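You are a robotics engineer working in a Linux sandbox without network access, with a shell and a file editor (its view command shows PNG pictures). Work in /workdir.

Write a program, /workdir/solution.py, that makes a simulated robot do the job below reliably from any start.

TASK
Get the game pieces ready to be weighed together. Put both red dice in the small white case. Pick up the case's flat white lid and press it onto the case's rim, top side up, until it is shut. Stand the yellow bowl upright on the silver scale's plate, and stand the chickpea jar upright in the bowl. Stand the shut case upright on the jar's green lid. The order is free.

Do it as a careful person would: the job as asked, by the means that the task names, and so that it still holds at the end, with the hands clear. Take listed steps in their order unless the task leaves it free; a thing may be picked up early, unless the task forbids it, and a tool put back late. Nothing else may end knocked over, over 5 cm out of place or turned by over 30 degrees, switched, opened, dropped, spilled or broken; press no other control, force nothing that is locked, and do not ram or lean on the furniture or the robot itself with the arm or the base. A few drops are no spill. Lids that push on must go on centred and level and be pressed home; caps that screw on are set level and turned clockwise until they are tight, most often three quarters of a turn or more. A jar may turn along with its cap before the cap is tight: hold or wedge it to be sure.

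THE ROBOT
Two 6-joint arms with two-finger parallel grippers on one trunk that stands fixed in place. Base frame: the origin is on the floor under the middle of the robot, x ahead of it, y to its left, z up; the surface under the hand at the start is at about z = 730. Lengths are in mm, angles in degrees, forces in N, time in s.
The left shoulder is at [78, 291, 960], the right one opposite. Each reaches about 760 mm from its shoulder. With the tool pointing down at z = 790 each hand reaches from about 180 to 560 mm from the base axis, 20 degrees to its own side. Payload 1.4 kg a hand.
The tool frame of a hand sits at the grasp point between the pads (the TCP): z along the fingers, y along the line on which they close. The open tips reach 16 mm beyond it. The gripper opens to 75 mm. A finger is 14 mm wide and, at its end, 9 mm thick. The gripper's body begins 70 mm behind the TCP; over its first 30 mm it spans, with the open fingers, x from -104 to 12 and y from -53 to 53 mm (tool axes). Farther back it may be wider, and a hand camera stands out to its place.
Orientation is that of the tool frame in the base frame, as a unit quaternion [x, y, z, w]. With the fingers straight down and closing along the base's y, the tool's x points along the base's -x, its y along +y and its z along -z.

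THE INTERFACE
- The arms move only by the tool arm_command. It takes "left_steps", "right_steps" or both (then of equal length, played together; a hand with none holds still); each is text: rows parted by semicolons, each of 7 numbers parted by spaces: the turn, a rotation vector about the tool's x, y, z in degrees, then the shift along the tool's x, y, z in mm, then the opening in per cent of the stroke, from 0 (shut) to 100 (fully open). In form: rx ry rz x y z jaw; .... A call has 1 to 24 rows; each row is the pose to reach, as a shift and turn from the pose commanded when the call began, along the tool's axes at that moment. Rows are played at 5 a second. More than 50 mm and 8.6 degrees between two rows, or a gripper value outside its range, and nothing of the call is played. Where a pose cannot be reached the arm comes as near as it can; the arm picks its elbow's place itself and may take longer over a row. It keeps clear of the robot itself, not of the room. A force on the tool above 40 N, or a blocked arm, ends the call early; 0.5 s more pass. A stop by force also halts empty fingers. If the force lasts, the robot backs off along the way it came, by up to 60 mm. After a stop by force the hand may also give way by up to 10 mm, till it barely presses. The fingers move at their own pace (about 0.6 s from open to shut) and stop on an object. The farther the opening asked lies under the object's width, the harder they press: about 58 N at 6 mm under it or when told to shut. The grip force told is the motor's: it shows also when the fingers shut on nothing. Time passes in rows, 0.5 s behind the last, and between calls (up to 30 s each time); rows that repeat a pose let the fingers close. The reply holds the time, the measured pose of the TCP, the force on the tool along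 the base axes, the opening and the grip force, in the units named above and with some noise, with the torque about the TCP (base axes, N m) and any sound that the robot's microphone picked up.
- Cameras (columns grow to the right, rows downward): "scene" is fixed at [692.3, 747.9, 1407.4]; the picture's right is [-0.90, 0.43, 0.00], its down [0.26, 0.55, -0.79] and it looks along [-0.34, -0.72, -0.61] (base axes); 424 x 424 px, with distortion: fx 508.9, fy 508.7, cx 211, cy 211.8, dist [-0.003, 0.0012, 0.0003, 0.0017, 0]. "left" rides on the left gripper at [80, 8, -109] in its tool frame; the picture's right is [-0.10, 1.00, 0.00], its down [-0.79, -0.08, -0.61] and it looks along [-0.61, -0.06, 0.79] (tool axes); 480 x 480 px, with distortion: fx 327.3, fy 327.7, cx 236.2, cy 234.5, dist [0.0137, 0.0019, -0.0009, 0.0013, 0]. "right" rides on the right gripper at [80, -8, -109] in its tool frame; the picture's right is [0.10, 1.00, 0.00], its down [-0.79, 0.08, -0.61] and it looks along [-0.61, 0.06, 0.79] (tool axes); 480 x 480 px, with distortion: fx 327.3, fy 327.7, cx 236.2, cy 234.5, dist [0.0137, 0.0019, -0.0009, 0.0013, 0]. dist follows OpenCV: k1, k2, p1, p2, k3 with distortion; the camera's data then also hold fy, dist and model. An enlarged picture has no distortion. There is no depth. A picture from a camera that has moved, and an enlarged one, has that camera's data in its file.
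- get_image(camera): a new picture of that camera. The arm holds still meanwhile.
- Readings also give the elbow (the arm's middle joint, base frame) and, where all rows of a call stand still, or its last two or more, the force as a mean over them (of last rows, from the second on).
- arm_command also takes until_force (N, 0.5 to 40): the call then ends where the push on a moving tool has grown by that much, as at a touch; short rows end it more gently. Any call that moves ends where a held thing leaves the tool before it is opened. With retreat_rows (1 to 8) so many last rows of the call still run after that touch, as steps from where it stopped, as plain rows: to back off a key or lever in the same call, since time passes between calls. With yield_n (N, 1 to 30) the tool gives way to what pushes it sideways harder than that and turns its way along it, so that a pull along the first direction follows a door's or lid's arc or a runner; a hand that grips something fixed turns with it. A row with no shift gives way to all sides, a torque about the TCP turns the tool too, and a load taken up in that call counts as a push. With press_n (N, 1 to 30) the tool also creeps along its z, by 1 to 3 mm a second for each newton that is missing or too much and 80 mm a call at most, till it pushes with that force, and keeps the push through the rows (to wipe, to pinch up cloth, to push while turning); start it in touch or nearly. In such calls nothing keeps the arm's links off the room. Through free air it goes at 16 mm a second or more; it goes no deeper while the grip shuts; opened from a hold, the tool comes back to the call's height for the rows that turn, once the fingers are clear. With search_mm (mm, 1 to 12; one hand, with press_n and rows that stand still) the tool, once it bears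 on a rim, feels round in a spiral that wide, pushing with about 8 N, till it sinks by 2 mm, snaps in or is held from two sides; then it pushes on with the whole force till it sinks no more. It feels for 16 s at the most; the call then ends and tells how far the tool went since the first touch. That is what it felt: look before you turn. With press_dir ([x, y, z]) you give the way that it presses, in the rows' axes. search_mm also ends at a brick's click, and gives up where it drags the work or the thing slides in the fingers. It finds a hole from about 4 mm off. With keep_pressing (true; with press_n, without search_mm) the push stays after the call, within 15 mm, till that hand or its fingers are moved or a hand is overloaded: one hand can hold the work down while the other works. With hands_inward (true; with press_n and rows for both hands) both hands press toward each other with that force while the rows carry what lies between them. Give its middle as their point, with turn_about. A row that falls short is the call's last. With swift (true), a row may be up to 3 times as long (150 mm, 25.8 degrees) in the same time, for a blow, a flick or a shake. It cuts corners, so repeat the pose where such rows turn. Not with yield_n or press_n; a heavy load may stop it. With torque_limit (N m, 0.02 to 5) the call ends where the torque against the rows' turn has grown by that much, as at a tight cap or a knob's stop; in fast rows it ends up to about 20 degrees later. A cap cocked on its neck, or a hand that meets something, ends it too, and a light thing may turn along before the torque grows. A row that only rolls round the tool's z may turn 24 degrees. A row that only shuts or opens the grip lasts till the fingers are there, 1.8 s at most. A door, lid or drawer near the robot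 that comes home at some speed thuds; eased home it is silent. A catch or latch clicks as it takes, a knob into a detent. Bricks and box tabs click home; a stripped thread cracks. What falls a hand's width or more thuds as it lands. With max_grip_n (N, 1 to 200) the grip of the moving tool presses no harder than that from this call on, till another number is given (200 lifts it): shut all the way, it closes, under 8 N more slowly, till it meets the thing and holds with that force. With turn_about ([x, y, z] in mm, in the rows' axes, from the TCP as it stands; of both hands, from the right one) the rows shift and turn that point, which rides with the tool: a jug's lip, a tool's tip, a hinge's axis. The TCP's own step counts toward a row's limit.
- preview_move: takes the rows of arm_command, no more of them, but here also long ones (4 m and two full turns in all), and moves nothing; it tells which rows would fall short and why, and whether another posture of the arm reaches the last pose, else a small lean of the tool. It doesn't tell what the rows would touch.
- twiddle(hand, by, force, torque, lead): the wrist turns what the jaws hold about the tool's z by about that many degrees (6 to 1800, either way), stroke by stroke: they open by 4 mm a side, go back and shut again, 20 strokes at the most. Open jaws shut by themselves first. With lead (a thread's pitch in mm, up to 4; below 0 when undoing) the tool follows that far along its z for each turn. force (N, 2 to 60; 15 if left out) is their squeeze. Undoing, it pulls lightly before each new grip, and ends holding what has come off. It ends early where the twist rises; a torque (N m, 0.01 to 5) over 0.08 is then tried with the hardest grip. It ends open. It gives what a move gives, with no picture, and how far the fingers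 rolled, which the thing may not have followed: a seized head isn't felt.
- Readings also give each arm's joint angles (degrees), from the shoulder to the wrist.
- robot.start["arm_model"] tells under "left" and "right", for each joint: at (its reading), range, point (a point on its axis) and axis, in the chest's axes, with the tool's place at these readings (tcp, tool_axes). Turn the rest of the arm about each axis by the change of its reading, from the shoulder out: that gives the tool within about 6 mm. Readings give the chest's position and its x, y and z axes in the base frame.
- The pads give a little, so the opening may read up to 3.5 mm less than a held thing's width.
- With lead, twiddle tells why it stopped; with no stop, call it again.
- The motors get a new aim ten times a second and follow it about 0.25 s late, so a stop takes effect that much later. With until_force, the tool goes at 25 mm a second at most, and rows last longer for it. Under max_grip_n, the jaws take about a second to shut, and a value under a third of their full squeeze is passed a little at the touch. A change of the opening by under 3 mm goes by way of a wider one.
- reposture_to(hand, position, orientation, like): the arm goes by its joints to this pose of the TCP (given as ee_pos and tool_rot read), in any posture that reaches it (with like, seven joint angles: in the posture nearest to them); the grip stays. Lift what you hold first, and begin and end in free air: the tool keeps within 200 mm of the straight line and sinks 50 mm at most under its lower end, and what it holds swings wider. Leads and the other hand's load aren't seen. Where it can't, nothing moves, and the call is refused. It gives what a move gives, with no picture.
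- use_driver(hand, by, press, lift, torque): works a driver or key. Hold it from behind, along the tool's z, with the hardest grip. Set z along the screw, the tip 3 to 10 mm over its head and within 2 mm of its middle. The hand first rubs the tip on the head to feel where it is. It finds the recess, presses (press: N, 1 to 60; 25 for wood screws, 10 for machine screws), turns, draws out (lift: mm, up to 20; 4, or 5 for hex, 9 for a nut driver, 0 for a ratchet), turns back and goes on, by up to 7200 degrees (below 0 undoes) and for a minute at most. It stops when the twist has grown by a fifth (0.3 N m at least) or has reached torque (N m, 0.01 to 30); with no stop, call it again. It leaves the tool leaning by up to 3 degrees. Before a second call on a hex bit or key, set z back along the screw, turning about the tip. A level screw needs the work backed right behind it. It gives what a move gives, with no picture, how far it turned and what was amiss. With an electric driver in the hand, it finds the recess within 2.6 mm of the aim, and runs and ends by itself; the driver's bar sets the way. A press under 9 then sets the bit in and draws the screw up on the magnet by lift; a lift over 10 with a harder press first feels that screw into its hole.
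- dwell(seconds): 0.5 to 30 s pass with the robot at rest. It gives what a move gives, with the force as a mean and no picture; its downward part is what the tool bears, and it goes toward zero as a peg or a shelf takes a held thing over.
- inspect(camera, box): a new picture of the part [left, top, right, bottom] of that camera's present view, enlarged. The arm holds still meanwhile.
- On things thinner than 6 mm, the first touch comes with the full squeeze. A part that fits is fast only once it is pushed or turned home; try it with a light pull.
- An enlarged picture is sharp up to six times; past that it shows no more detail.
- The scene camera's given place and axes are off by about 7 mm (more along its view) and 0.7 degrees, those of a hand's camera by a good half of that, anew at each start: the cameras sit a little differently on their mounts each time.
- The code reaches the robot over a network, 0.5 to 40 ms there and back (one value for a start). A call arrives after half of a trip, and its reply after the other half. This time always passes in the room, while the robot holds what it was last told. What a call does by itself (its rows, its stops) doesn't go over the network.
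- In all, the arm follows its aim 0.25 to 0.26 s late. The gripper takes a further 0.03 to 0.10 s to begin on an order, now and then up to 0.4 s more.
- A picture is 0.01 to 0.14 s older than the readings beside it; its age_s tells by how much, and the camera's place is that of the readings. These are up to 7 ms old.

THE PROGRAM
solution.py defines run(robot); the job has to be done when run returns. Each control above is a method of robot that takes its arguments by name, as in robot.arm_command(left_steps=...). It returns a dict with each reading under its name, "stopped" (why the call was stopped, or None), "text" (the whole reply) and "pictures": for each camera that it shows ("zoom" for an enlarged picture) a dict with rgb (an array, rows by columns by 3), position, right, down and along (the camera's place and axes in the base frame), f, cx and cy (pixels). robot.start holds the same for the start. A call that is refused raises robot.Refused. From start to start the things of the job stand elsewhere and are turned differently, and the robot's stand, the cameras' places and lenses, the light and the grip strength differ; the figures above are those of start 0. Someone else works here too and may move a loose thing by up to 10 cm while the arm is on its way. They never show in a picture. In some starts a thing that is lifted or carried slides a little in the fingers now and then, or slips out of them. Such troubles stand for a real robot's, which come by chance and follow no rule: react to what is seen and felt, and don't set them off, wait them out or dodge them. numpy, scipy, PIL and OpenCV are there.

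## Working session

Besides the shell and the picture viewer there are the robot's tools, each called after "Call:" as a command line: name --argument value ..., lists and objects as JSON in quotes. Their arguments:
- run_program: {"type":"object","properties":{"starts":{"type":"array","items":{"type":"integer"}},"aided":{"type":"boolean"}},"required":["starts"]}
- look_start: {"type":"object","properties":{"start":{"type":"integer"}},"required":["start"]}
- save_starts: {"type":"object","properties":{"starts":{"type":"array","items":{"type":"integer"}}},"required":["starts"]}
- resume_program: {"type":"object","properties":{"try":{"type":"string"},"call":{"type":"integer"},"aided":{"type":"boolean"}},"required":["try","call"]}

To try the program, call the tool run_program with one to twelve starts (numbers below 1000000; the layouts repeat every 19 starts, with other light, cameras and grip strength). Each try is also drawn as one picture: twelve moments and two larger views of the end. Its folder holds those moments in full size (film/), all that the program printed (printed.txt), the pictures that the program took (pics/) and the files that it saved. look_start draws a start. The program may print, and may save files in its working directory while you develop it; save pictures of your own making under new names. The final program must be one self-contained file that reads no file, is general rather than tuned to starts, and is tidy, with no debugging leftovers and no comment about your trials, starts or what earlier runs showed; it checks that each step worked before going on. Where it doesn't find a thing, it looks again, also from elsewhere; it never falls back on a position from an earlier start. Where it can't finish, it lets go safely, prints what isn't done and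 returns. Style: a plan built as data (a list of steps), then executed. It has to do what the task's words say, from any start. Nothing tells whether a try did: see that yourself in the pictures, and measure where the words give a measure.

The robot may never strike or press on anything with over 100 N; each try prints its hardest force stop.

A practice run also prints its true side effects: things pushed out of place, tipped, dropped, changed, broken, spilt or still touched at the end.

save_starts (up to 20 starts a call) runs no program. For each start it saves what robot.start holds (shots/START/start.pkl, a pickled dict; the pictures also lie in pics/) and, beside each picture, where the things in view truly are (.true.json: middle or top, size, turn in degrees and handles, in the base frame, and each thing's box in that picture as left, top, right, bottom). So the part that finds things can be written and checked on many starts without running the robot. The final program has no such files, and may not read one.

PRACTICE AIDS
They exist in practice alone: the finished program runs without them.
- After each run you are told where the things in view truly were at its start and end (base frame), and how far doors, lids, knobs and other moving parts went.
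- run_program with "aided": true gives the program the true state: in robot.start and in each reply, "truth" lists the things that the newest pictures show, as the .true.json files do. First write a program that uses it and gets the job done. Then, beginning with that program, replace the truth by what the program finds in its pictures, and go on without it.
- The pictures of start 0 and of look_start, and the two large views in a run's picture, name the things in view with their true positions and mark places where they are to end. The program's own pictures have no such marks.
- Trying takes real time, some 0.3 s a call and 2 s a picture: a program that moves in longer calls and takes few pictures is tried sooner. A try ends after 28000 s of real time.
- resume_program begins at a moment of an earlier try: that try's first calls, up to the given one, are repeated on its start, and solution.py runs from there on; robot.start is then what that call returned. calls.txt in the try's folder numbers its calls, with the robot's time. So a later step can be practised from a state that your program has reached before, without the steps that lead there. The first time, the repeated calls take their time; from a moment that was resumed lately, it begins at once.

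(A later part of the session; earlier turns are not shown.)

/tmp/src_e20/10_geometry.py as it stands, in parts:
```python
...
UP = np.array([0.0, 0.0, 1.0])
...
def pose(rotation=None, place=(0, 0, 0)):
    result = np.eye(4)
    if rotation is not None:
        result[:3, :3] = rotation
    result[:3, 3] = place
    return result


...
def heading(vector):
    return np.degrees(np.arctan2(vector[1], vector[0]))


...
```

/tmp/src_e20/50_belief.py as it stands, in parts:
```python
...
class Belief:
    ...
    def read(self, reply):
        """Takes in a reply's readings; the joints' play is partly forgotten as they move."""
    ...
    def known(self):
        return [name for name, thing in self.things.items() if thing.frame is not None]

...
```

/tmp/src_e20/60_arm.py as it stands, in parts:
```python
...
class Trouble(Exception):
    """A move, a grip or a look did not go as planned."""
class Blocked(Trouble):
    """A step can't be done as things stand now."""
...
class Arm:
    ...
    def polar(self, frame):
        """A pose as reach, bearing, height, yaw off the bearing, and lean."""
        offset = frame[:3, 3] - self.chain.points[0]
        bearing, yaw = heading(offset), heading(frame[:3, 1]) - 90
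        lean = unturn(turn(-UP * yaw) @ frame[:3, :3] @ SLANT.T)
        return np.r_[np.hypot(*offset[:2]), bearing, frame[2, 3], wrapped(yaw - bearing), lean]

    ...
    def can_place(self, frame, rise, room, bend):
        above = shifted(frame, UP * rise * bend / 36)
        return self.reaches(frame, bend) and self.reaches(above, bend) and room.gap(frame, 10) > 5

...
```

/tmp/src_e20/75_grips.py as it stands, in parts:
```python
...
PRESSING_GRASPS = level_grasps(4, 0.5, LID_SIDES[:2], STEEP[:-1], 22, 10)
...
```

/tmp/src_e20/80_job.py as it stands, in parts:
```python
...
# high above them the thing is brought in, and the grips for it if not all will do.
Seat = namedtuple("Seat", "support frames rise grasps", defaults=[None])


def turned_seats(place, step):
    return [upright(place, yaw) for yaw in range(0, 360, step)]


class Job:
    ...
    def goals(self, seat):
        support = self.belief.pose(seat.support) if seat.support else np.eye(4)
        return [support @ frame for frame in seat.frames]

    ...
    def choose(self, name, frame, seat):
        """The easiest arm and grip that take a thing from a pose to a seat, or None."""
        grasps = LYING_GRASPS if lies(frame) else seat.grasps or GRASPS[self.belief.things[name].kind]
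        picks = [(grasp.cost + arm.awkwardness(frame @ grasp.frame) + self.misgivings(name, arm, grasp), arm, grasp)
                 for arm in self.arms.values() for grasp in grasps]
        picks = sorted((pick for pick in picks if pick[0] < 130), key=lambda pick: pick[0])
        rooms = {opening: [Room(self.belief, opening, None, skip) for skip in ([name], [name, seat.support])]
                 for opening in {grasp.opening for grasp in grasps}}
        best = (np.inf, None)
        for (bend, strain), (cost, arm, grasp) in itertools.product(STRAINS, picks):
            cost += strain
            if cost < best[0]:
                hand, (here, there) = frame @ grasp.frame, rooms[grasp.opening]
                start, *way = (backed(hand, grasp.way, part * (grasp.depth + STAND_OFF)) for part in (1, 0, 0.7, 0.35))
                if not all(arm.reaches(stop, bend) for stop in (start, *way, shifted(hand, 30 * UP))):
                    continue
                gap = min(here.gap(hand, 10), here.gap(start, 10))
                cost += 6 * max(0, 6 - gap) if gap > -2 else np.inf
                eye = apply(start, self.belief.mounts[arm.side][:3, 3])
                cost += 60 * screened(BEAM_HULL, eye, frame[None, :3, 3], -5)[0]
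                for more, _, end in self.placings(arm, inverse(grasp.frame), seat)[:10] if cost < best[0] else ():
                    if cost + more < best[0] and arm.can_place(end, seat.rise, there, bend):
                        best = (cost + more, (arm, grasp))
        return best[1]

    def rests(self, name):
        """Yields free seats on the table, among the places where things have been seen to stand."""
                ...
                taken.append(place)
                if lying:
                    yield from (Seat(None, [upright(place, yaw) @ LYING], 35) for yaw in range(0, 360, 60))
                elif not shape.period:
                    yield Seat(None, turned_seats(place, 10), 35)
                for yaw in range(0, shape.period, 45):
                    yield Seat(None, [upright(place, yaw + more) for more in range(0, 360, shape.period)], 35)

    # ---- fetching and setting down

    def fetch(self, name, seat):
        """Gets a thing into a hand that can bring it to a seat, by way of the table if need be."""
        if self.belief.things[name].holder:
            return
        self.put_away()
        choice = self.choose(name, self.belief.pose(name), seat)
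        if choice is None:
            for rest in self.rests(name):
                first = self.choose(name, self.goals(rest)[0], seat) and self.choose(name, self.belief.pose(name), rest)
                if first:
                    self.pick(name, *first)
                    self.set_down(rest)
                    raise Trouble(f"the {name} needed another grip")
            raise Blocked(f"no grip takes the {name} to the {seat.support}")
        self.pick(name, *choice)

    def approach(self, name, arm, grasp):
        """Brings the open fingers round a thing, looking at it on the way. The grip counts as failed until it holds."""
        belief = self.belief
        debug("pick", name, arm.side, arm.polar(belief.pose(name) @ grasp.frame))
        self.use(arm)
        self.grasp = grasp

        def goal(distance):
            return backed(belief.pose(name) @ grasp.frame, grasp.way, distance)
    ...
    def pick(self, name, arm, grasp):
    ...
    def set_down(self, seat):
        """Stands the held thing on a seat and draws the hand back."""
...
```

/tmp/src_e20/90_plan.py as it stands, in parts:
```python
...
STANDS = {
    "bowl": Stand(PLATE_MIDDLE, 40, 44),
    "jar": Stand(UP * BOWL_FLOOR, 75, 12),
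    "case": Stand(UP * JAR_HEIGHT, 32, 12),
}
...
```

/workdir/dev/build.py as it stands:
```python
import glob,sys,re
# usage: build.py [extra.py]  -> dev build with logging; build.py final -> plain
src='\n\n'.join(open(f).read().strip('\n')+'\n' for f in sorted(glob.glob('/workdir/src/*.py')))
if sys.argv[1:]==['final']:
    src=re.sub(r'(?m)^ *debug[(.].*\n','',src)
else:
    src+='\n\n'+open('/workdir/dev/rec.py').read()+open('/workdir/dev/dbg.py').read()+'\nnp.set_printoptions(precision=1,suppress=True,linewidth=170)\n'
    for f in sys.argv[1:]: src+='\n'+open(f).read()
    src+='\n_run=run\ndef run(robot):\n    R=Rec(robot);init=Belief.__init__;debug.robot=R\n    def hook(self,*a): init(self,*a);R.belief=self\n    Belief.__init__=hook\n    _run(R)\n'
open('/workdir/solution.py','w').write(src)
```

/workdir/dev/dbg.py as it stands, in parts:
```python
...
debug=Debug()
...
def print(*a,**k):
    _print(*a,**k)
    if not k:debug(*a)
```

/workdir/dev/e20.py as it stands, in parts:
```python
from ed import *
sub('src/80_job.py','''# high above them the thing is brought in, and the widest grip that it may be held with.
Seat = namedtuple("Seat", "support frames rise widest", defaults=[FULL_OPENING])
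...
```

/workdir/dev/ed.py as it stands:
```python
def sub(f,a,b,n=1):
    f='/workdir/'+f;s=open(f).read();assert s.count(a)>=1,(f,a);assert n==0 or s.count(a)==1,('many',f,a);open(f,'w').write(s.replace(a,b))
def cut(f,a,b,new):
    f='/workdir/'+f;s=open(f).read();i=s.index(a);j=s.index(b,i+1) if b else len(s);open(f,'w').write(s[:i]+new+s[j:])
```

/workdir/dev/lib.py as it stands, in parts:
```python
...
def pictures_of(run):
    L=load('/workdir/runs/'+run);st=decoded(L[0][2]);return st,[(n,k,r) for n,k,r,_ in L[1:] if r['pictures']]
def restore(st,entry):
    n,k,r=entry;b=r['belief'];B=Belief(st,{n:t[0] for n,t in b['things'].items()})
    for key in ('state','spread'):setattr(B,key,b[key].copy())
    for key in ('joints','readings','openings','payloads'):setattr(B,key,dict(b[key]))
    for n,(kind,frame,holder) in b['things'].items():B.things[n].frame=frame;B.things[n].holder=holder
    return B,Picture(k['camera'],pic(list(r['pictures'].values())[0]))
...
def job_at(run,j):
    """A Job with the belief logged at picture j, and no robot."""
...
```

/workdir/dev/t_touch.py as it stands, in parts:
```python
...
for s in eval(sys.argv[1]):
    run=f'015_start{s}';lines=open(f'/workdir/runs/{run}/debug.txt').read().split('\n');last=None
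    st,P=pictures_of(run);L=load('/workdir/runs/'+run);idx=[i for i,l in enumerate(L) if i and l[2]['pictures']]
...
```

View /workdir/pics/m.png

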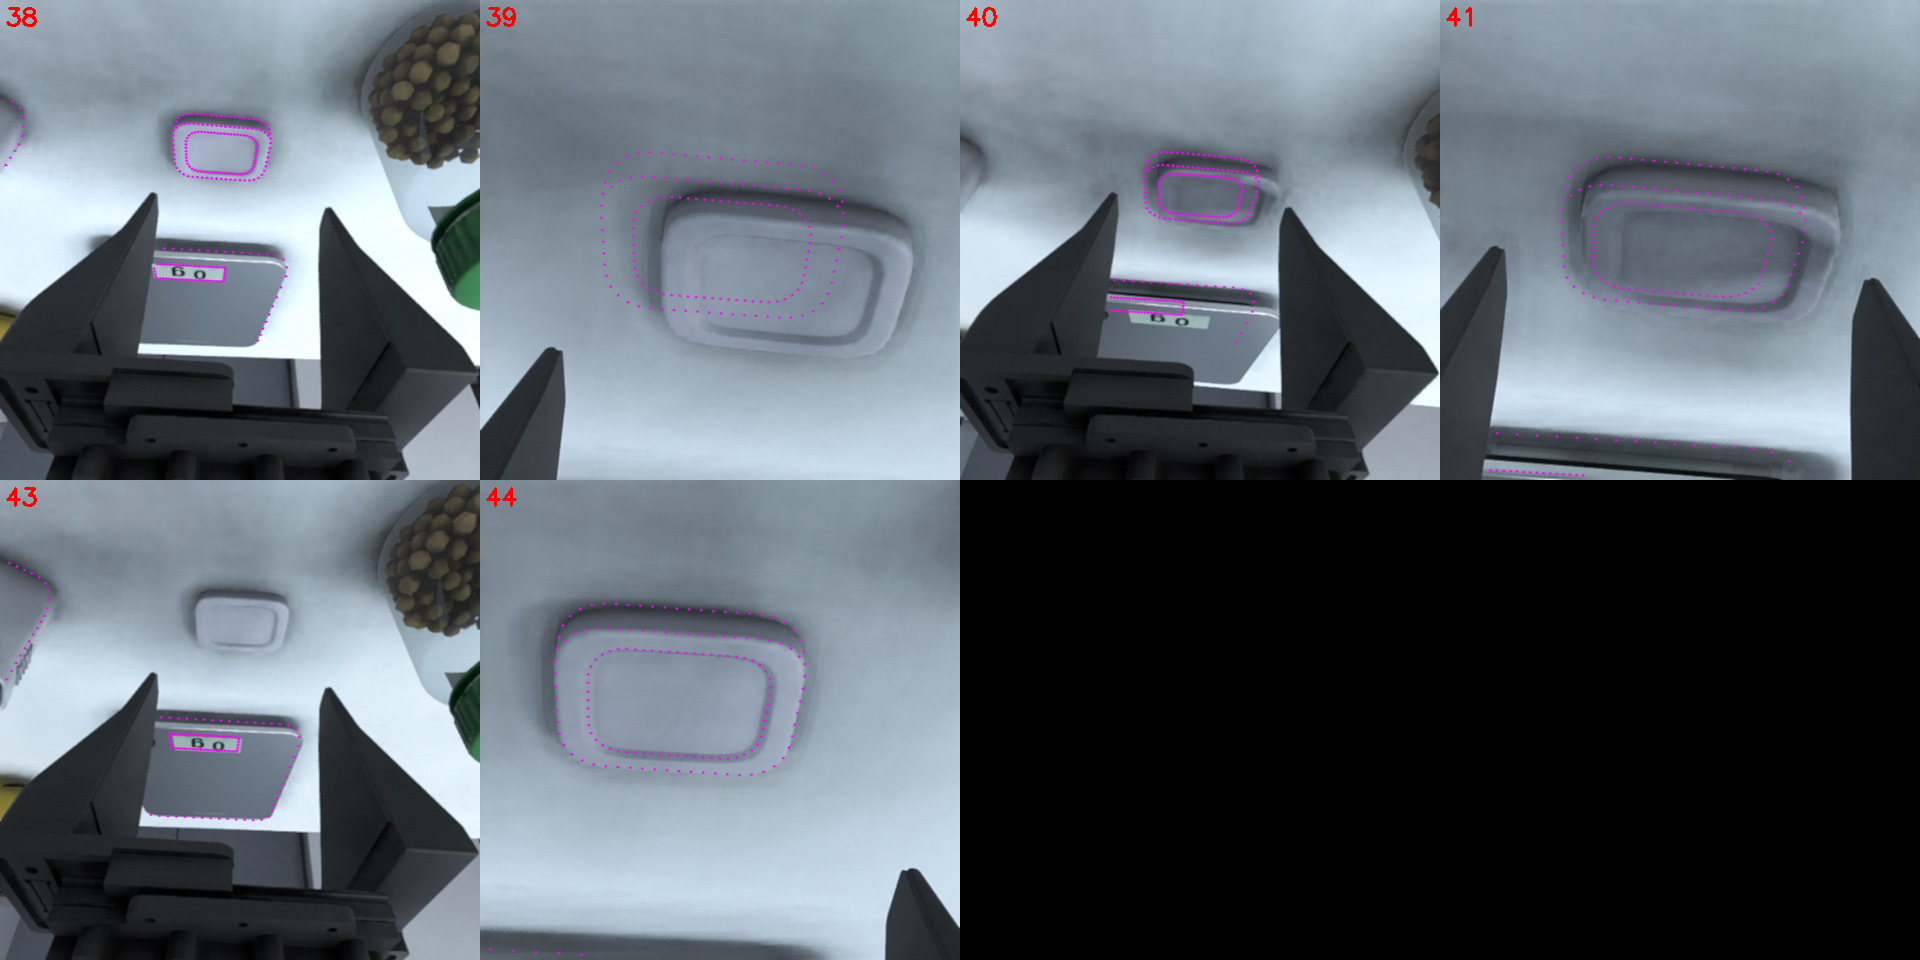

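```bash
cd /workdir/dev; cat > e21.py <<'E'
from ed import *
sub('src/80_job.py','''Seat = namedtuple("Seat", "support frames rise grasps", defaults=[None])
''','''Seat = namedtuple("Seat", "support frames rise grasps", defaults=[None])
Choice = namedtuple("Choice", "cost arm grasp")
''')
sub('src/80_job.py','''        best = (np.inf, None)
        for (bend, strain)''','''        best = Choice(np.inf, None, None)
        for (bend, strain)''')
sub('src/80_job.py','''            if cost < best[0]:
                hand, (here''','''            if cost < best.cost:
                hand, (here''')
sub('src/80_job.py','''seat)[:10] if cost < best[0] else ():
                    if cost + more < best[0] and arm.can_place(end, seat.rise, there, bend):
                        best = (cost + more, (arm, grasp))
        return best[1]
''','''seat)[:10] if cost < best.cost else ():
                    if cost + more < best.cost and arm.can_place(end, seat.rise, there, bend):
                        best = Choice(cost + more, arm, grasp)
        return best if best.arm else None
''')
sub('src/80_job.py','''    # ---- fetching and setting down
''','''    def relays(self, name, seat):
        """Yields ways to a seat with a change of grip on the table: the first grip, at the whole cost, and the rest."""
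        for rest in self.rests(name):
            second = self.choose(name, self.goals(rest)[0], seat)
            first = second and self.choose(name, self.belief.pose(name), rest)
            if first:
                yield first._replace(cost=first.cost + second.cost), rest

    # ---- fetching and setting down
''')
cut('src/80_job.py','''        choice = self.choose(name, self.belief.pose(name), seat)
        if choice is None:''','''    def approach(''','''        choice, rest = self.choose(name, self.belief.pose(name), seat), None
        if choice is None:
            relays = list(itertools.islice(self.relays(name, seat), 8))
            if not relays:
                raise Blocked(f"no grip takes the {name} to the {seat.support}")
            choice, rest = min(relays, key=lambda relay: relay[0].cost)
        self.pick(name, choice.arm, choice.grasp)
        if rest:
            self.set_down(rest)
            raise Trouble(f"the {name} needed another grip")

''')
E
cat ed.py; python3 e21.py; grep -n "def fetch" -A22 ../src/80_job.py; cat > t_rel.py <<'E'
from lib import *
import time
for run in sys.argv[1:]:
  t=open(f'/workdir/runs/{run}/debug.txt').read()
  for name in ('lid','jar'):
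    if f'the {name} needed another' not in t:continue
    j=int(re.findall(r'#(\d+)',t[:t.index('pick '+name)])[-1]);J=job_at(run,j);B=J.belief
    st,P=pictures_of(run);B0=restore(st,P[15])[0];J.ground+=[B0.pose(n)[:2,3] for n in B0.known()]
    seat=Seat('case',turned_seats(UP*65,180),50,PRESSING_GRASPS) if name=='lid' else Seat('bowl',turned_seats(STANDS['jar'].place,10),75)
    t0=time.time();R=list(itertools.islice(J.relays(name,seat),8));print(run,name,round(time.time()-t0,1),'s')
    for c,rest in R:
        p=c.arm.polar(B.pose(name)@c.grasp.frame);print('   ',round(c.cost),c.arm.side,c.grasp.width,f"reach {p[0]:.0f} yaw {p[3]:.0f} pitch {60+p[5]:.0f}",rest.frames[0][:2,3],round(heading(rest.frames[0][:3,0])))
E
export OMP_NUM_THREADS=1 OPENBLAS_NUM_THREADS=1; python3 t_rel.py 038_start192 038_start189 037_start177
```

```text
def sub(f,a,b,n=1):
    f='/workdir/'+f;s=open(f).read();assert s.count(a)>=1,(f,a);assert n==0 or s.count(a)==1,('many',f,a);open(f,'w').write(s.replace(a,b))
def cut(f,a,b,new):
    f='/workdir/'+f;s=open(f).read();i=s.index(a);j=s.index(b,i+1) if b else len(s);open(f,'w').write(s[:i]+new+s[j:])
204:    def fetch(self, name, seat):
205-        """Gets a thing into a hand that can bring it to a seat, by way of the table if need be."""
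206-        if self.belief.things[name].holder:
207-            return
208-        self.put_away()
209-        choice, rest = self.choose(name, self.belief.pose(name), seat), None
210-        if choice is None:
211-            relays = list(itertools.islice(self.relays(name, seat), 8))
212-            if not relays:
213-                raise Blocked(f"no grip takes the {name} to the {seat.support}")
214-            choice, rest = min(relays, key=lambda relay: relay[0].cost)
215-        self.pick(name, choice.arm, choice.grasp)
216-        if rest:
217-            self.set_down(rest)
218-            raise Trouble(f"the {name} needed another grip")
219-
220-    def approach(self, name, arm, grasp):
221-        """Brings the open fingers round a thing, looking at it on the way. The grip counts as failed until it holds."""
222-        belief = self.belief
223-        debug("pick", name, arm.side, arm.polar(belief.pose(name) @ grasp.frame))
224-        self.use(arm)
225-        self.grasp = grasp
226-
038_start192 lid 8.3 s
    95 right 55 reach 491 yaw -88 pitch 74 [460.   0.] 0
    30 left 55 reach 453 yaw -9 pitch 82 [460.   0.] 45
    39 left 55 reach 453 yaw -9 pitch 82 [460.   0.] 90
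    56 left 55 reach 453 yaw -9 pitch 82 [460.   0.] 135
    151 right 55 reach 491 yaw 93 pitch 110 [400. -20.] 45
    53 left 55 reach 454 yaw -9 pitch 90 [400. -20.] 90
    70 left 55 reach 454 yaw -9 pitch 90 [400. -20.] 135
    68 right 55 reach 491 yaw -88 pitch 82 [360.  40.] 0
038_start189 lid 4.6 s
    55 left 55 reach 553 yaw -27 pitch 66 [480.  60.] 0
    123 left 39 reach 556 yaw -117 pitch 120 [480.  60.] 90
    130 left 39 reach 554 yaw 64 pitch 50 [480.  60.] 135
    72 left 55 reach 553 yaw -27 pitch 66 [420.  80.] 0
    88 left 55 reach 553 yaw -27 pitch 66 [420.  80.] 45
    111 left 39 reach 556 yaw -117 pitch 120 [420.  80.] 90
    112 left 39 reach 554 yaw 64 pitch 50 [420.  80.] 135
    66 left 55 reach 552 yaw -27 pitch 58 [560.  40.] 45
038_start189 jar 48.1 s
    118 left 57 reach 708 yaw 2 pitch 23 [500.   0.] 0
    117 left 57 reach 708 yaw 2 pitch 23 [480. -60.] 0
    117 left 57 reach 708 yaw 2 pitch 23 [480.  60.] 0
    114 left 57 reach 708 yaw 2 pitch 23 [420.  80.] 0
    127 left 57 reach 708 yaw 2 pitch 23 [560.  40.] 0
    126 left 57 reach 708 yaw 2 pitch 23 [540. -80.] 0
    123 left 57 reach 708 yaw 2 pitch 23 [500. 120.] 0
    127 left 57 reach 708 yaw 2 pitch 23 [ 520. -140.] 0
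037_start177 lid 5.6 s
    31 left 55 reach 467 yaw -12 pitch 90 [460.   0.] 0
    27 left 55 reach 465 yaw -12 pitch 82 [460.   0.] 45
    35 left 55 reach 465 yaw -12 pitch 82 [460.   0.] 90
    42 left 55 reach 467 yaw -12 pitch 90 [460.   0.] 135
    28 left 55 reach 467 yaw -12 pitch 90 [400. -20.] 0
    20 left 55 reach 467 yaw -12 pitch 90 [400. -20.] 45
    39 left 55 reach 467 yaw -12 pitch 90 [400. -20.] 135
    31 left 55 reach 465 yaw -12 pitch 82 [380. -80.] 0
```

```bash
cd /workdir; sed -i 's/itertools.islice(self.relays(name, seat), 8)/itertools.islice(self.relays(name, seat), 4)/' src/80_job.py; rm -rf /tmp/src_e21; cp -r src /tmp/src_e21; python3 dev/build.py; python3 -m py_compile solution.py; python3 -c "
for s in (211,215,227,230,234,246,6006,7007,8008,9009,10010,11011):print(s,s%19,end='; ')"
```

```text
211 2; 215 6; 227 18; 230 2; 234 6; 246 18; 6006 2; 7007 15; 8008 9; 9009 3; 10010 16; 11011 10; 
```

Call:
run_program --starts '[211,215,227,230,234,246,6007,7007,8008,9009,10010,11011]'

```text
start 211: the program ran to its end; ended at 397 s after 315 calls; force stops 0; side effects: none; picture: runs/039_start211/film.png
truly, at the start (base frame, mm): dice middle [378.0, -119.0, 738.0], turned 159.0 degrees; small case middle [324.0, -57.0, 765.0], turned 17.0 degrees; dice middle [279.0, 55.0, 738.0], turned 111.0 degrees; bowl middle [453.0, -367.0, 758.0], turned 41.0 degrees; kitchen scale pan top [572.0, -145.0, 748.0], turned -135.0 degrees; chickpea jar middle [462.0, 138.0, 784.0], turned 108.0 degrees; chickpea jar lid middle [462.0, 138.0, 834.0], turned 108.0 degrees; small case lid middle [426.0, 30.0, 735.0], turned -135.0 degrees; kitchen scale tare button middle [460.0, -110.0, 749.0], slid to -0.0 (shut 0.0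, open 2.0); kitchen scale middle [559.0, -132.0, 739.0], turned -135.0 degrees
truly, at the end (base frame, mm): small case middle [581.0, -143.0, 902.0], turned -74.0 degrees; bowl middle [577.0, -144.0, 776.0], turned 20.0 degrees; chickpea jar middle [580.0, -143.0, 809.0], turned 71.0 degrees; chickpea jar lid middle [580.0, -143.0, 859.0], turned 71.0 degrees; small case lid middle [581.0, -143.0, 937.0], turned 106.0 degrees
truly, parts that move: kitchen scale tare button slides from 0 (shut) to 2 (open) mm: -0 at the start, -0 to -0 on the way, -0 at the end
put the first die in the case
put the second die in the case
press the lid onto the case
  trouble: the lid needed another grip
press the lid onto the case
stand the bowl on the scale
stand the jar in the bowl
stand the case on the jar
the job is done

start 215: the program ran to its end; ended at 437 s after 361 calls; force stops 0; side effects: none; picture: runs/039_start215/film.png
truly, at the start (base frame, mm): dice middle [190.0, -87.0, 738.0], turned -41.0 degrees; small case middle [389.0, 81.0, 765.0], turned -140.0 degrees; dice middle [399.0, 11.0, 738.0], turned 19.0 degrees; bowl middle [372.0, -329.0, 758.0], turned 151.0 degrees; kitchen scale pan top [598.0, -132.0, 748.0], turned -135.0 degrees; chickpea jar middle [547.0, 154.0, 784.0], turned 177.0 degrees; chickpea jar lid middle [547.0, 154.0, 834.0], turned 177.0 degrees; kitchen scale tare button middle [485.0, -97.0, 749.0], slid to -0.0 (shut 0.0, open 2.0); small case lid middle [452.0, 43.0, 735.0], turned -135.0 degrees; kitchen scale middle [585.0, -119.0, 739.0], turned -135.0 degrees
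truly, at the end (base frame, mm): small case middle [606.0, -126.0, 902.0], turned -165.0 degrees; bowl middle [599.0, -129.0, 776.0], turned -147.0 degrees; kitchen scale pan top [598.0, -132.0, 748.0], turned -135.0 degrees; chickpea jar middle [602.0, -126.0, 809.0], turned 149.0 degrees; chickpea jar lid middle [602.0, -126.0, 859.0], turned 149.0 degrees
truly, parts that move: kitchen scale tare button slides from 0 (shut) to 2 (open) mm: -0 at the start, -0 to -0 on the way, -0 at the end
put the first die in the case
put the second die in the case
press the lid onto the case
  trouble: the lid needed another grip
press the lid onto the case
stand the bowl on the scale
stand the jar in the bowl
stand the case on the jar
the job is done

start 227: the program ran to its end; ended at 477 s after 358 calls; force stops 0; side effects: none; picture: runs/039_start227/film.png
truly, at the start (base frame, mm): dice middle [383.0, 57.0, 738.0], turned -178.0 degrees; small case middle [418.0, -2.0, 765.0], turned 14.0 degrees; dice middle [537.0, 180.0, 738.0], turned 132.0 degrees; bowl middle [580.0, -249.0, 758.0], turned -112.0 degrees; kitchen scale pan top [736.0, -52.0, 748.0], turned -135.0 degrees; chickpea jar middle [778.0, 279.0, 784.0], turned 139.0 degrees; chickpea jar lid middle [778.0, 279.0, 834.0], turned 138.0 degrees; small case lid middle [590.0, 124.0, 735.0], turned -135.0 degrees; kitchen scale tare button middle [624.0, -17.0, 749.0], slid to -0.0 (shut 0.0, open 2.0)
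truly, at the end (base frame, mm): small case middle [718.0, -62.0, 902.0], turned 24.0 degrees; bowl middle [711.0, -60.0, 776.0], turned -84.0 degrees; kitchen scale pan top [736.0, -52.0, 748.0], turned -135.0 degrees; chickpea jar middle [714.0, -61.0, 809.0], turned 110.0 degrees; chickpea jar lid middle [714.0, -61.0, 859.0], turned 110.0 degrees
truly, parts that move: kitchen scale tare button slides from 0 (shut) to 2 (open) mm: -0 at the start, -0 to -0 on the way, -0 at the end
put the first die in the case
put the second die in the case
press the lid onto the case
  trouble: the lid needed another grip
press the lid onto the case
stand the bowl on the scale
  trouble: the bowl is not where it was
stand the bowl on the scale
stand the jar in the bowl
stand the case on the jar
the job is done

start 230: the program ran to its end; ended at 428 s after 335 calls; force stops 0; side effects: none; picture: runs/039_start230/film.png
truly, at the start (base frame, mm): dice middle [378.0, -119.0, 738.0], turned 159.0 degrees; small case middle [324.0, -57.0, 765.0], turned 17.0 degrees; dice middle [279.0, 55.0, 738.0], turned 111.0 degrees; bowl middle [453.0, -367.0, 758.0], turned 41.0 degrees; kitchen scale pan top [572.0, -145.0, 748.0], turned -135.0 degrees; chickpea jar middle [462.0, 138.0, 784.0], turned 108.0 degrees; chickpea jar lid middle [462.0, 138.0, 834.0], turned 108.0 degrees; kitchen scale tare button middle [460.0, -110.0, 749.0], slid to -0.0 (shut 0.0, open 2.0); small case lid middle [426.0, 30.0, 735.0], turned -135.0 degrees; kitchen scale middle [559.0, -132.0, 739.0], turned -135.0 degrees
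truly, at the end (base frame, mm): small case middle [579.0, -140.0, 902.0], turned -77.0 degrees; bowl middle [571.0, -144.0, 776.0], turned 31.0 degrees; kitchen scale pan top [572.0, -145.0, 748.0], turned -135.0 degrees; chickpea jar middle [574.0, -142.0, 809.0], turned 79.0 degrees; chickpea jar lid middle [574.0, -142.0, 859.0], turned 79.0 degrees; small case lid middle [579.0, -140.0, 937.0], turned 103.0 degrees
truly, parts that move: kitchen scale tare button slides from 0 (shut) to 2 (open) mm: -0 at the start, -0 to -0 on the way, -0 at the end
put the first die in the case
put the second die in the case
press the lid onto the case
  trouble: the lid needed another grip
press the lid onto the case
stand the bowl on the scale
stand the jar in the bowl
stand the case on the jar
the job is done

start 234: the program ran to its end; ended at 414 s after 328 calls; force stops 0; side effects: none; picture: runs/039_start234/film.png
truly, at the start (base frame, mm): dice middle [190.0, -87.0, 738.0], turned -42.0 degrees; small case middle [389.0, 81.0, 765.0], turned -140.0 degrees; dice middle [399.0, 11.0, 738.0], turned 19.0 degrees; bowl middle [372.0, -330.0, 758.0], turned 151.0 degrees; kitchen scale pan top [598.0, -132.0, 748.0], turned -135.0 degrees; chickpea jar middle [547.0, 154.0, 784.0], turned 177.0 degrees; chickpea jar lid middle [547.0, 154.0, 834.0], turned 177.0 degrees; small case lid middle [452.0, 43.0, 735.0], turned -135.0 degrees; kitchen scale tare button middle [485.0, -98.0, 749.0], slid to -0.0 (shut 0.0, open 2.0); kitchen scale middle [585.0, -120.0, 739.0], turned -135.0 degrees
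truly, at the end (base frame, mm): small case middle [603.0, -136.0, 902.0], turned -164.0 degrees; bowl middle [598.0, -133.0, 776.0], turned -150.0 degrees; chickpea jar middle [599.0, -136.0, 809.0], turned 155.0 degrees; chickpea jar lid middle [599.0, -136.0, 859.0], turned 155.0 degrees
truly, parts that move: kitchen scale tare button slides from 0 (shut) to 2 (open) mm: -0 at the start, -0 to -0 on the way, -0 at the end
put the first die in the case
put the second die in the case
press the lid onto the case
  trouble: the lid needed another grip
press the lid onto the case
stand the bowl on the scale
stand the jar in the bowl
stand the case on the jar
the job is done

start 246: the program ran to its end; ended at 505 s after 358 calls; force stops 0; side effects: none; picture: runs/039_start246/film.png
truly, at the start (base frame, mm): dice middle [383.0, 57.0, 738.0], turned -178.0 degrees; small case middle [418.0, -2.0, 765.0], turned 14.0 degrees; dice middle [537.0, 180.0, 738.0], turned 132.0 degrees; bowl middle [580.0, -249.0, 758.0], turned -112.0 degrees; kitchen scale pan top [736.0, -52.0, 748.0], turned -135.0 degrees; chickpea jar middle [778.0, 279.0, 784.0], turned 139.0 degrees; chickpea jar lid middle [778.0, 279.0, 834.0], turned 138.0 degrees; small case lid middle [590.0, 124.0, 735.0], turned -135.0 degrees; kitchen scale tare button middle [624.0, -17.0, 749.0], slid to -0.0 (shut 0.0, open 2.0)
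truly, at the end (base frame, mm): small case middle [714.0, -58.0, 902.0], turned 21.0 degrees; bowl middle [711.0, -60.0, 776.0], turned -110.0 degrees; chickpea jar middle [713.0, -60.0, 809.0], turned 85.0 degrees; chickpea jar lid middle [713.0, -60.0, 859.0], turned 85.0 degrees
truly, parts that move: kitchen scale tare button slides from 0 (shut) to 2 (open) mm: -0 at the start, -0 to -0 on the way, -0 at the end
put the first die in the case
put the second die in the case
press the lid onto the case
stand the bowl on the scale
stand the jar in the bowl
  trouble: the jar needed another grip
stand the jar in the bowl
stand the case on the jar
the job is done

start 6007: the program ran to its end; ended at 399 s after 305 calls; force stops 0; side effects: none; picture: runs/039_start6007/film.png
truly, at the start (base frame, mm): dice middle [430.0, -49.0, 738.0], turned -94.0 degrees; small case middle [387.0, -28.0, 765.0], turned 31.0 degrees; dice middle [542.0, 229.0, 738.0], turned -114.0 degrees; bowl middle [528.0, -289.0, 758.0], turned -14.0 degrees; kitchen scale pan top [680.0, -37.0, 748.0], turned -135.0 degrees; chickpea jar middle [759.0, 218.0, 784.0], turned 116.0 degrees; chickpea jar lid middle [759.0, 218.0, 834.0], turned 116.0 degrees; small case lid middle [535.0, 139.0, 735.0], turned -135.0 degrees; kitchen scale tare button middle [568.0, -2.0, 749.0], slid to -0.0 (shut 0.0, open 2.0)
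truly, at the end (base frame, mm): small case middle [679.0, -36.0, 902.0], turned 27.0 degrees; bowl middle [678.0, -40.0, 776.0], turned -14.0 degrees; kitchen scale pan top [680.0, -37.0, 748.0], turned -135.0 degrees; chickpea jar middle [677.0, -39.0, 809.0], turned 99.0 degrees; chickpea jar lid middle [677.0, -39.0, 859.0], turned 99.0 degrees
truly, parts that move: kitchen scale tare button slides from 0 (shut) to 2 (open) mm: -0 at the start, -0 to -0 on the way, -0 at the end
put the first die in the case
put the second die in the case
press the lid onto the case
stand the bowl on the scale
stand the jar in the bowl
stand the case on the jar
the job is done

start 7007: the program ran to its end; ended at 381 s after 276 calls; force stops 0; side effects: none; picture: runs/039_start7007/film.png
truly, at the start (base frame, mm): dice middle [379.0, 20.0, 738.0], turned -128.0 degrees; small case middle [402.0, -32.0, 765.0], turned -120.0 degrees; dice middle [477.0, 54.0, 738.0], turned 9.0 degrees; bowl middle [472.0, -193.0, 758.0], turned -79.0 degrees; kitchen scale pan top [690.0, -27.0, 748.0], turned -135.0 degrees; chickpea jar middle [551.0, 292.0, 784.0], turned -26.0 degrees; chickpea jar lid middle [551.0, 292.0, 834.0], turned -26.0 degrees; small case lid middle [544.0, 149.0, 735.0], turned -135.0 degrees; kitchen scale tare button middle [578.0, 8.0, 749.0], slid to -0.0 (shut 0.0, open 2.0)
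truly, at the end (base frame, mm): small case middle [685.0, -27.0, 902.0], turned -156.0 degrees; bowl middle [683.0, -30.0, 776.0], turned -87.0 degrees; kitchen scale pan top [690.0, -27.0, 748.0], turned -135.0 degrees; chickpea jar middle [684.0, -31.0, 809.0], turned -50.0 degrees; chickpea jar lid middle [684.0, -31.0, 859.0], turned -50.0 degrees
truly, parts that move: kitchen scale tare button slides from 0 (shut) to 2 (open) mm: -0 at the start, -0 to -0 on the way, -0 at the end
put the first die in the case
put the second die in the case
press the lid onto the case
stand the bowl on the scale
stand the jar in the bowl
stand the case on the jar
the job is done

start 8008: the program ran to its end; ended at 328 s after 257 calls; force stops 0; side effects: none; picture: runs/039_start8008/film.png
truly, at the start (base frame, mm): dice middle [377.0, -160.0, 738.0], turned -32.0 degrees; small case middle [467.0, -202.0, 765.0], turned -20.0 degrees; dice middle [533.0, -185.0, 738.0], turned -41.0 degrees; bowl middle [188.0, -518.0, 758.0], turned -77.0 degrees; kitchen scale pan top [539.0, -507.0, 748.0], turned -180.0 degrees; chickpea jar middle [716.0, -175.0, 784.0], turned 64.0 degrees; chickpea jar lid middle [716.0, -175.0, 834.0], turned 64.0 degrees; kitchen scale tare button middle [484.0, -403.0, 749.0], slid to -0.0 (shut 0.0, open 2.0); small case lid middle [560.0, -280.0, 735.0], turned -180.0 degrees; kitchen scale middle [539.0, -489.0, 739.0], turned -180.0 degrees
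truly, at the end (base frame, mm): dice middle [534.0, -506.0, 894.0], turned -115.0 degrees; small case middle [543.0, -504.0, 902.0], turned -20.0 degrees; bowl middle [538.0, -502.0, 776.0], turned -32.0 degrees; kitchen scale pan top [539.0, -507.0, 748.0], turned -180.0 degrees; chickpea jar middle [542.0, -503.0, 809.0], turned 28.0 degrees; chickpea jar lid middle [542.0, -503.0, 859.0], turned 28.0 degrees; small case lid middle [543.0, -504.0, 937.0], turned 160.0 degrees; kitchen scale tare button middle [484.0, -403.0, 749.0], slid to -0.0 (shut 0.0, open 2.0); kitchen scale middle [539.0, -489.0, 739.0], turned -180.0 degrees
truly, parts that move: kitchen scale tare button slides from 0 (shut) to 2 (open) mm: -0 at the start, -0 to -0 on the way, -0 at the end
put the first die in the case
put the second die in the case
press the lid onto the case
stand the bowl on the scale
stand the jar in the bowl
stand the case on the jar
the job is done

start 9009: the program ran to its end; ended at 377 s after 280 calls; force stops 0; side effects: none; picture: runs/039_start9009/film.png
truly, at the start (base frame, mm): dice middle [430.0, -49.0, 738.0], turned -94.0 degrees; small case middle [387.0, -28.0, 765.0], turned 31.0 degrees; dice middle [542.0, 229.0, 738.0], turned -114.0 degrees; bowl middle [528.0, -289.0, 758.0], turned -14.0 degrees; kitchen scale pan top [680.0, -37.0, 748.0], turned -135.0 degrees; chickpea jar middle [759.0, 218.0, 784.0], turned 116.0 degrees; chickpea jar lid middle [759.0, 218.0, 834.0], turned 116.0 degrees; small case lid middle [535.0, 139.0, 735.0], turned -135.0 degrees; kitchen scale tare button middle [568.0, -2.0, 749.0], slid to -0.0 (shut 0.0, open 2.0)
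truly, at the end (base frame, mm): small case middle [684.0, -37.0, 902.0], turned 23.0 degrees; bowl middle [677.0, -36.0, 776.0], turned 26.0 degrees; chickpea jar middle [681.0, -37.0, 809.0], turned 90.0 degrees; chickpea jar lid middle [681.0, -37.0, 859.0], turned 90.0 degrees
truly, parts that move: kitchen scale tare button slides from 0 (shut) to 2 (open) mm: -0 at the start, -0 to -0 on the way, -0 at the end
put the first die in the case
put the second die in the case
press the lid onto the case
stand the bowl on the scale
stand the jar in the bowl
stand the case on the jar
the job is done

start 10010: the program ran to its end; ended at 365 s after 288 calls; force stops 0; side effects: none; picture: runs/039_start10010/film.png
truly, at the start (base frame, mm): dice middle [211.0, -37.0, 738.0], turned -32.0 degrees; small case middle [320.0, -84.0, 765.0], turned 56.0 degrees; dice middle [424.0, -69.0, 738.0], turned -119.0 degrees; bowl middle [463.0, -339.0, 758.0], turned -117.0 degrees; kitchen scale pan top [591.0, -126.0, 748.0], turned -135.0 degrees; chickpea jar middle [550.0, 153.0, 784.0], turned -124.0 degrees; chickpea jar lid middle [550.0, 153.0, 834.0], turned -124.0 degrees; small case lid middle [445.0, 50.0, 735.0], turned -135.0 degrees; kitchen scale tare button middle [479.0, -91.0, 749.0], slid to -0.0 (shut 0.0, open 2.0); kitchen scale middle [578.0, -113.0, 739.0], turned -135.0 degrees
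truly, at the end (base frame, mm): small case middle [598.0, -131.0, 902.0], turned 17.0 degrees; bowl middle [594.0, -127.0, 776.0], turned -131.0 degrees; kitchen scale pan top [591.0, -126.0, 748.0], turned -135.0 degrees; chickpea jar middle [596.0, -130.0, 809.0], turned -149.0 degrees; chickpea jar lid middle [596.0, -130.0, 859.0], turned -149.0 degrees
truly, parts that move: kitchen scale tare button slides from 0 (shut) to 2 (open) mm: -0 at the start, -0 to -0 on the way, -0 at the end
put the first die in the case
put the second die in the case
press the lid onto the case
stand the bowl on the scale
stand the jar in the bowl
stand the case on the jar
the job is done

start 11011: the program ran to its end; ended at 355 s after 283 calls; force stops 0; side effects: none; picture: runs/039_start11011/film.png
truly, at the start (base frame, mm): dice middle [362.0, -39.0, 738.0], turned -152.0 degrees; small case middle [409.0, -171.0, 765.0], turned 26.0 degrees; dice middle [278.0, -121.0, 738.0], turned -131.0 degrees; bowl middle [649.0, -185.0, 758.0], turned 8.0 degrees; kitchen scale pan top [607.0, 3.0, 748.0], turned -90.0 degrees; chickpea jar middle [472.0, 169.0, 784.0], turned -74.0 degrees; chickpea jar lid middle [472.0, 169.0, 834.0], turned -74.0 degrees; small case lid middle [380.0, 24.0, 735.0], turned -90.0 degrees; kitchen scale tare button middle [503.0, -52.0, 749.0], slid to -0.0 (shut 0.0, open 2.0); kitchen scale middle [589.0, 3.0, 739.0], turned -90.0 degrees
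truly, at the end (base frame, mm): small case middle [606.0, -1.0, 902.0], turned 32.0 degrees; bowl middle [604.0, 1.0, 776.0], turned 14.0 degrees; kitchen scale pan top [607.0, 3.0, 748.0], turned -90.0 degrees; chickpea jar middle [607.0, -1.0, 809.0], turned -96.0 degrees; chickpea jar lid middle [607.0, -1.0, 859.0], turned -96.0 degrees
truly, parts that move: kitchen scale tare button slides from 0 (shut) to 2 (open) mm: -0 at the start, -0 to -0 on the way, -0 at the end
put the first die in the case
put the second die in the case
press the lid onto the case
stand the bowl on the scale
stand the jar in the bowl
stand the case on the jar
the job is done
```

```bash
cd /workdir; cp -r src /tmp/src_final_backup; python3 dev/build.py final; wc -l solution.py; awk 'length>120' solution.py; grep -n -i "debug\|truth\|pickle\|open(" solution.py; python3 -m py_compile solution.py && echo ok; python3 -m pyflakes solution.py 2>/dev/null
```

```text
2072 solution.py
1859:    def reopen(self, arm):
1878:                self.reopen(arm)
ok
```

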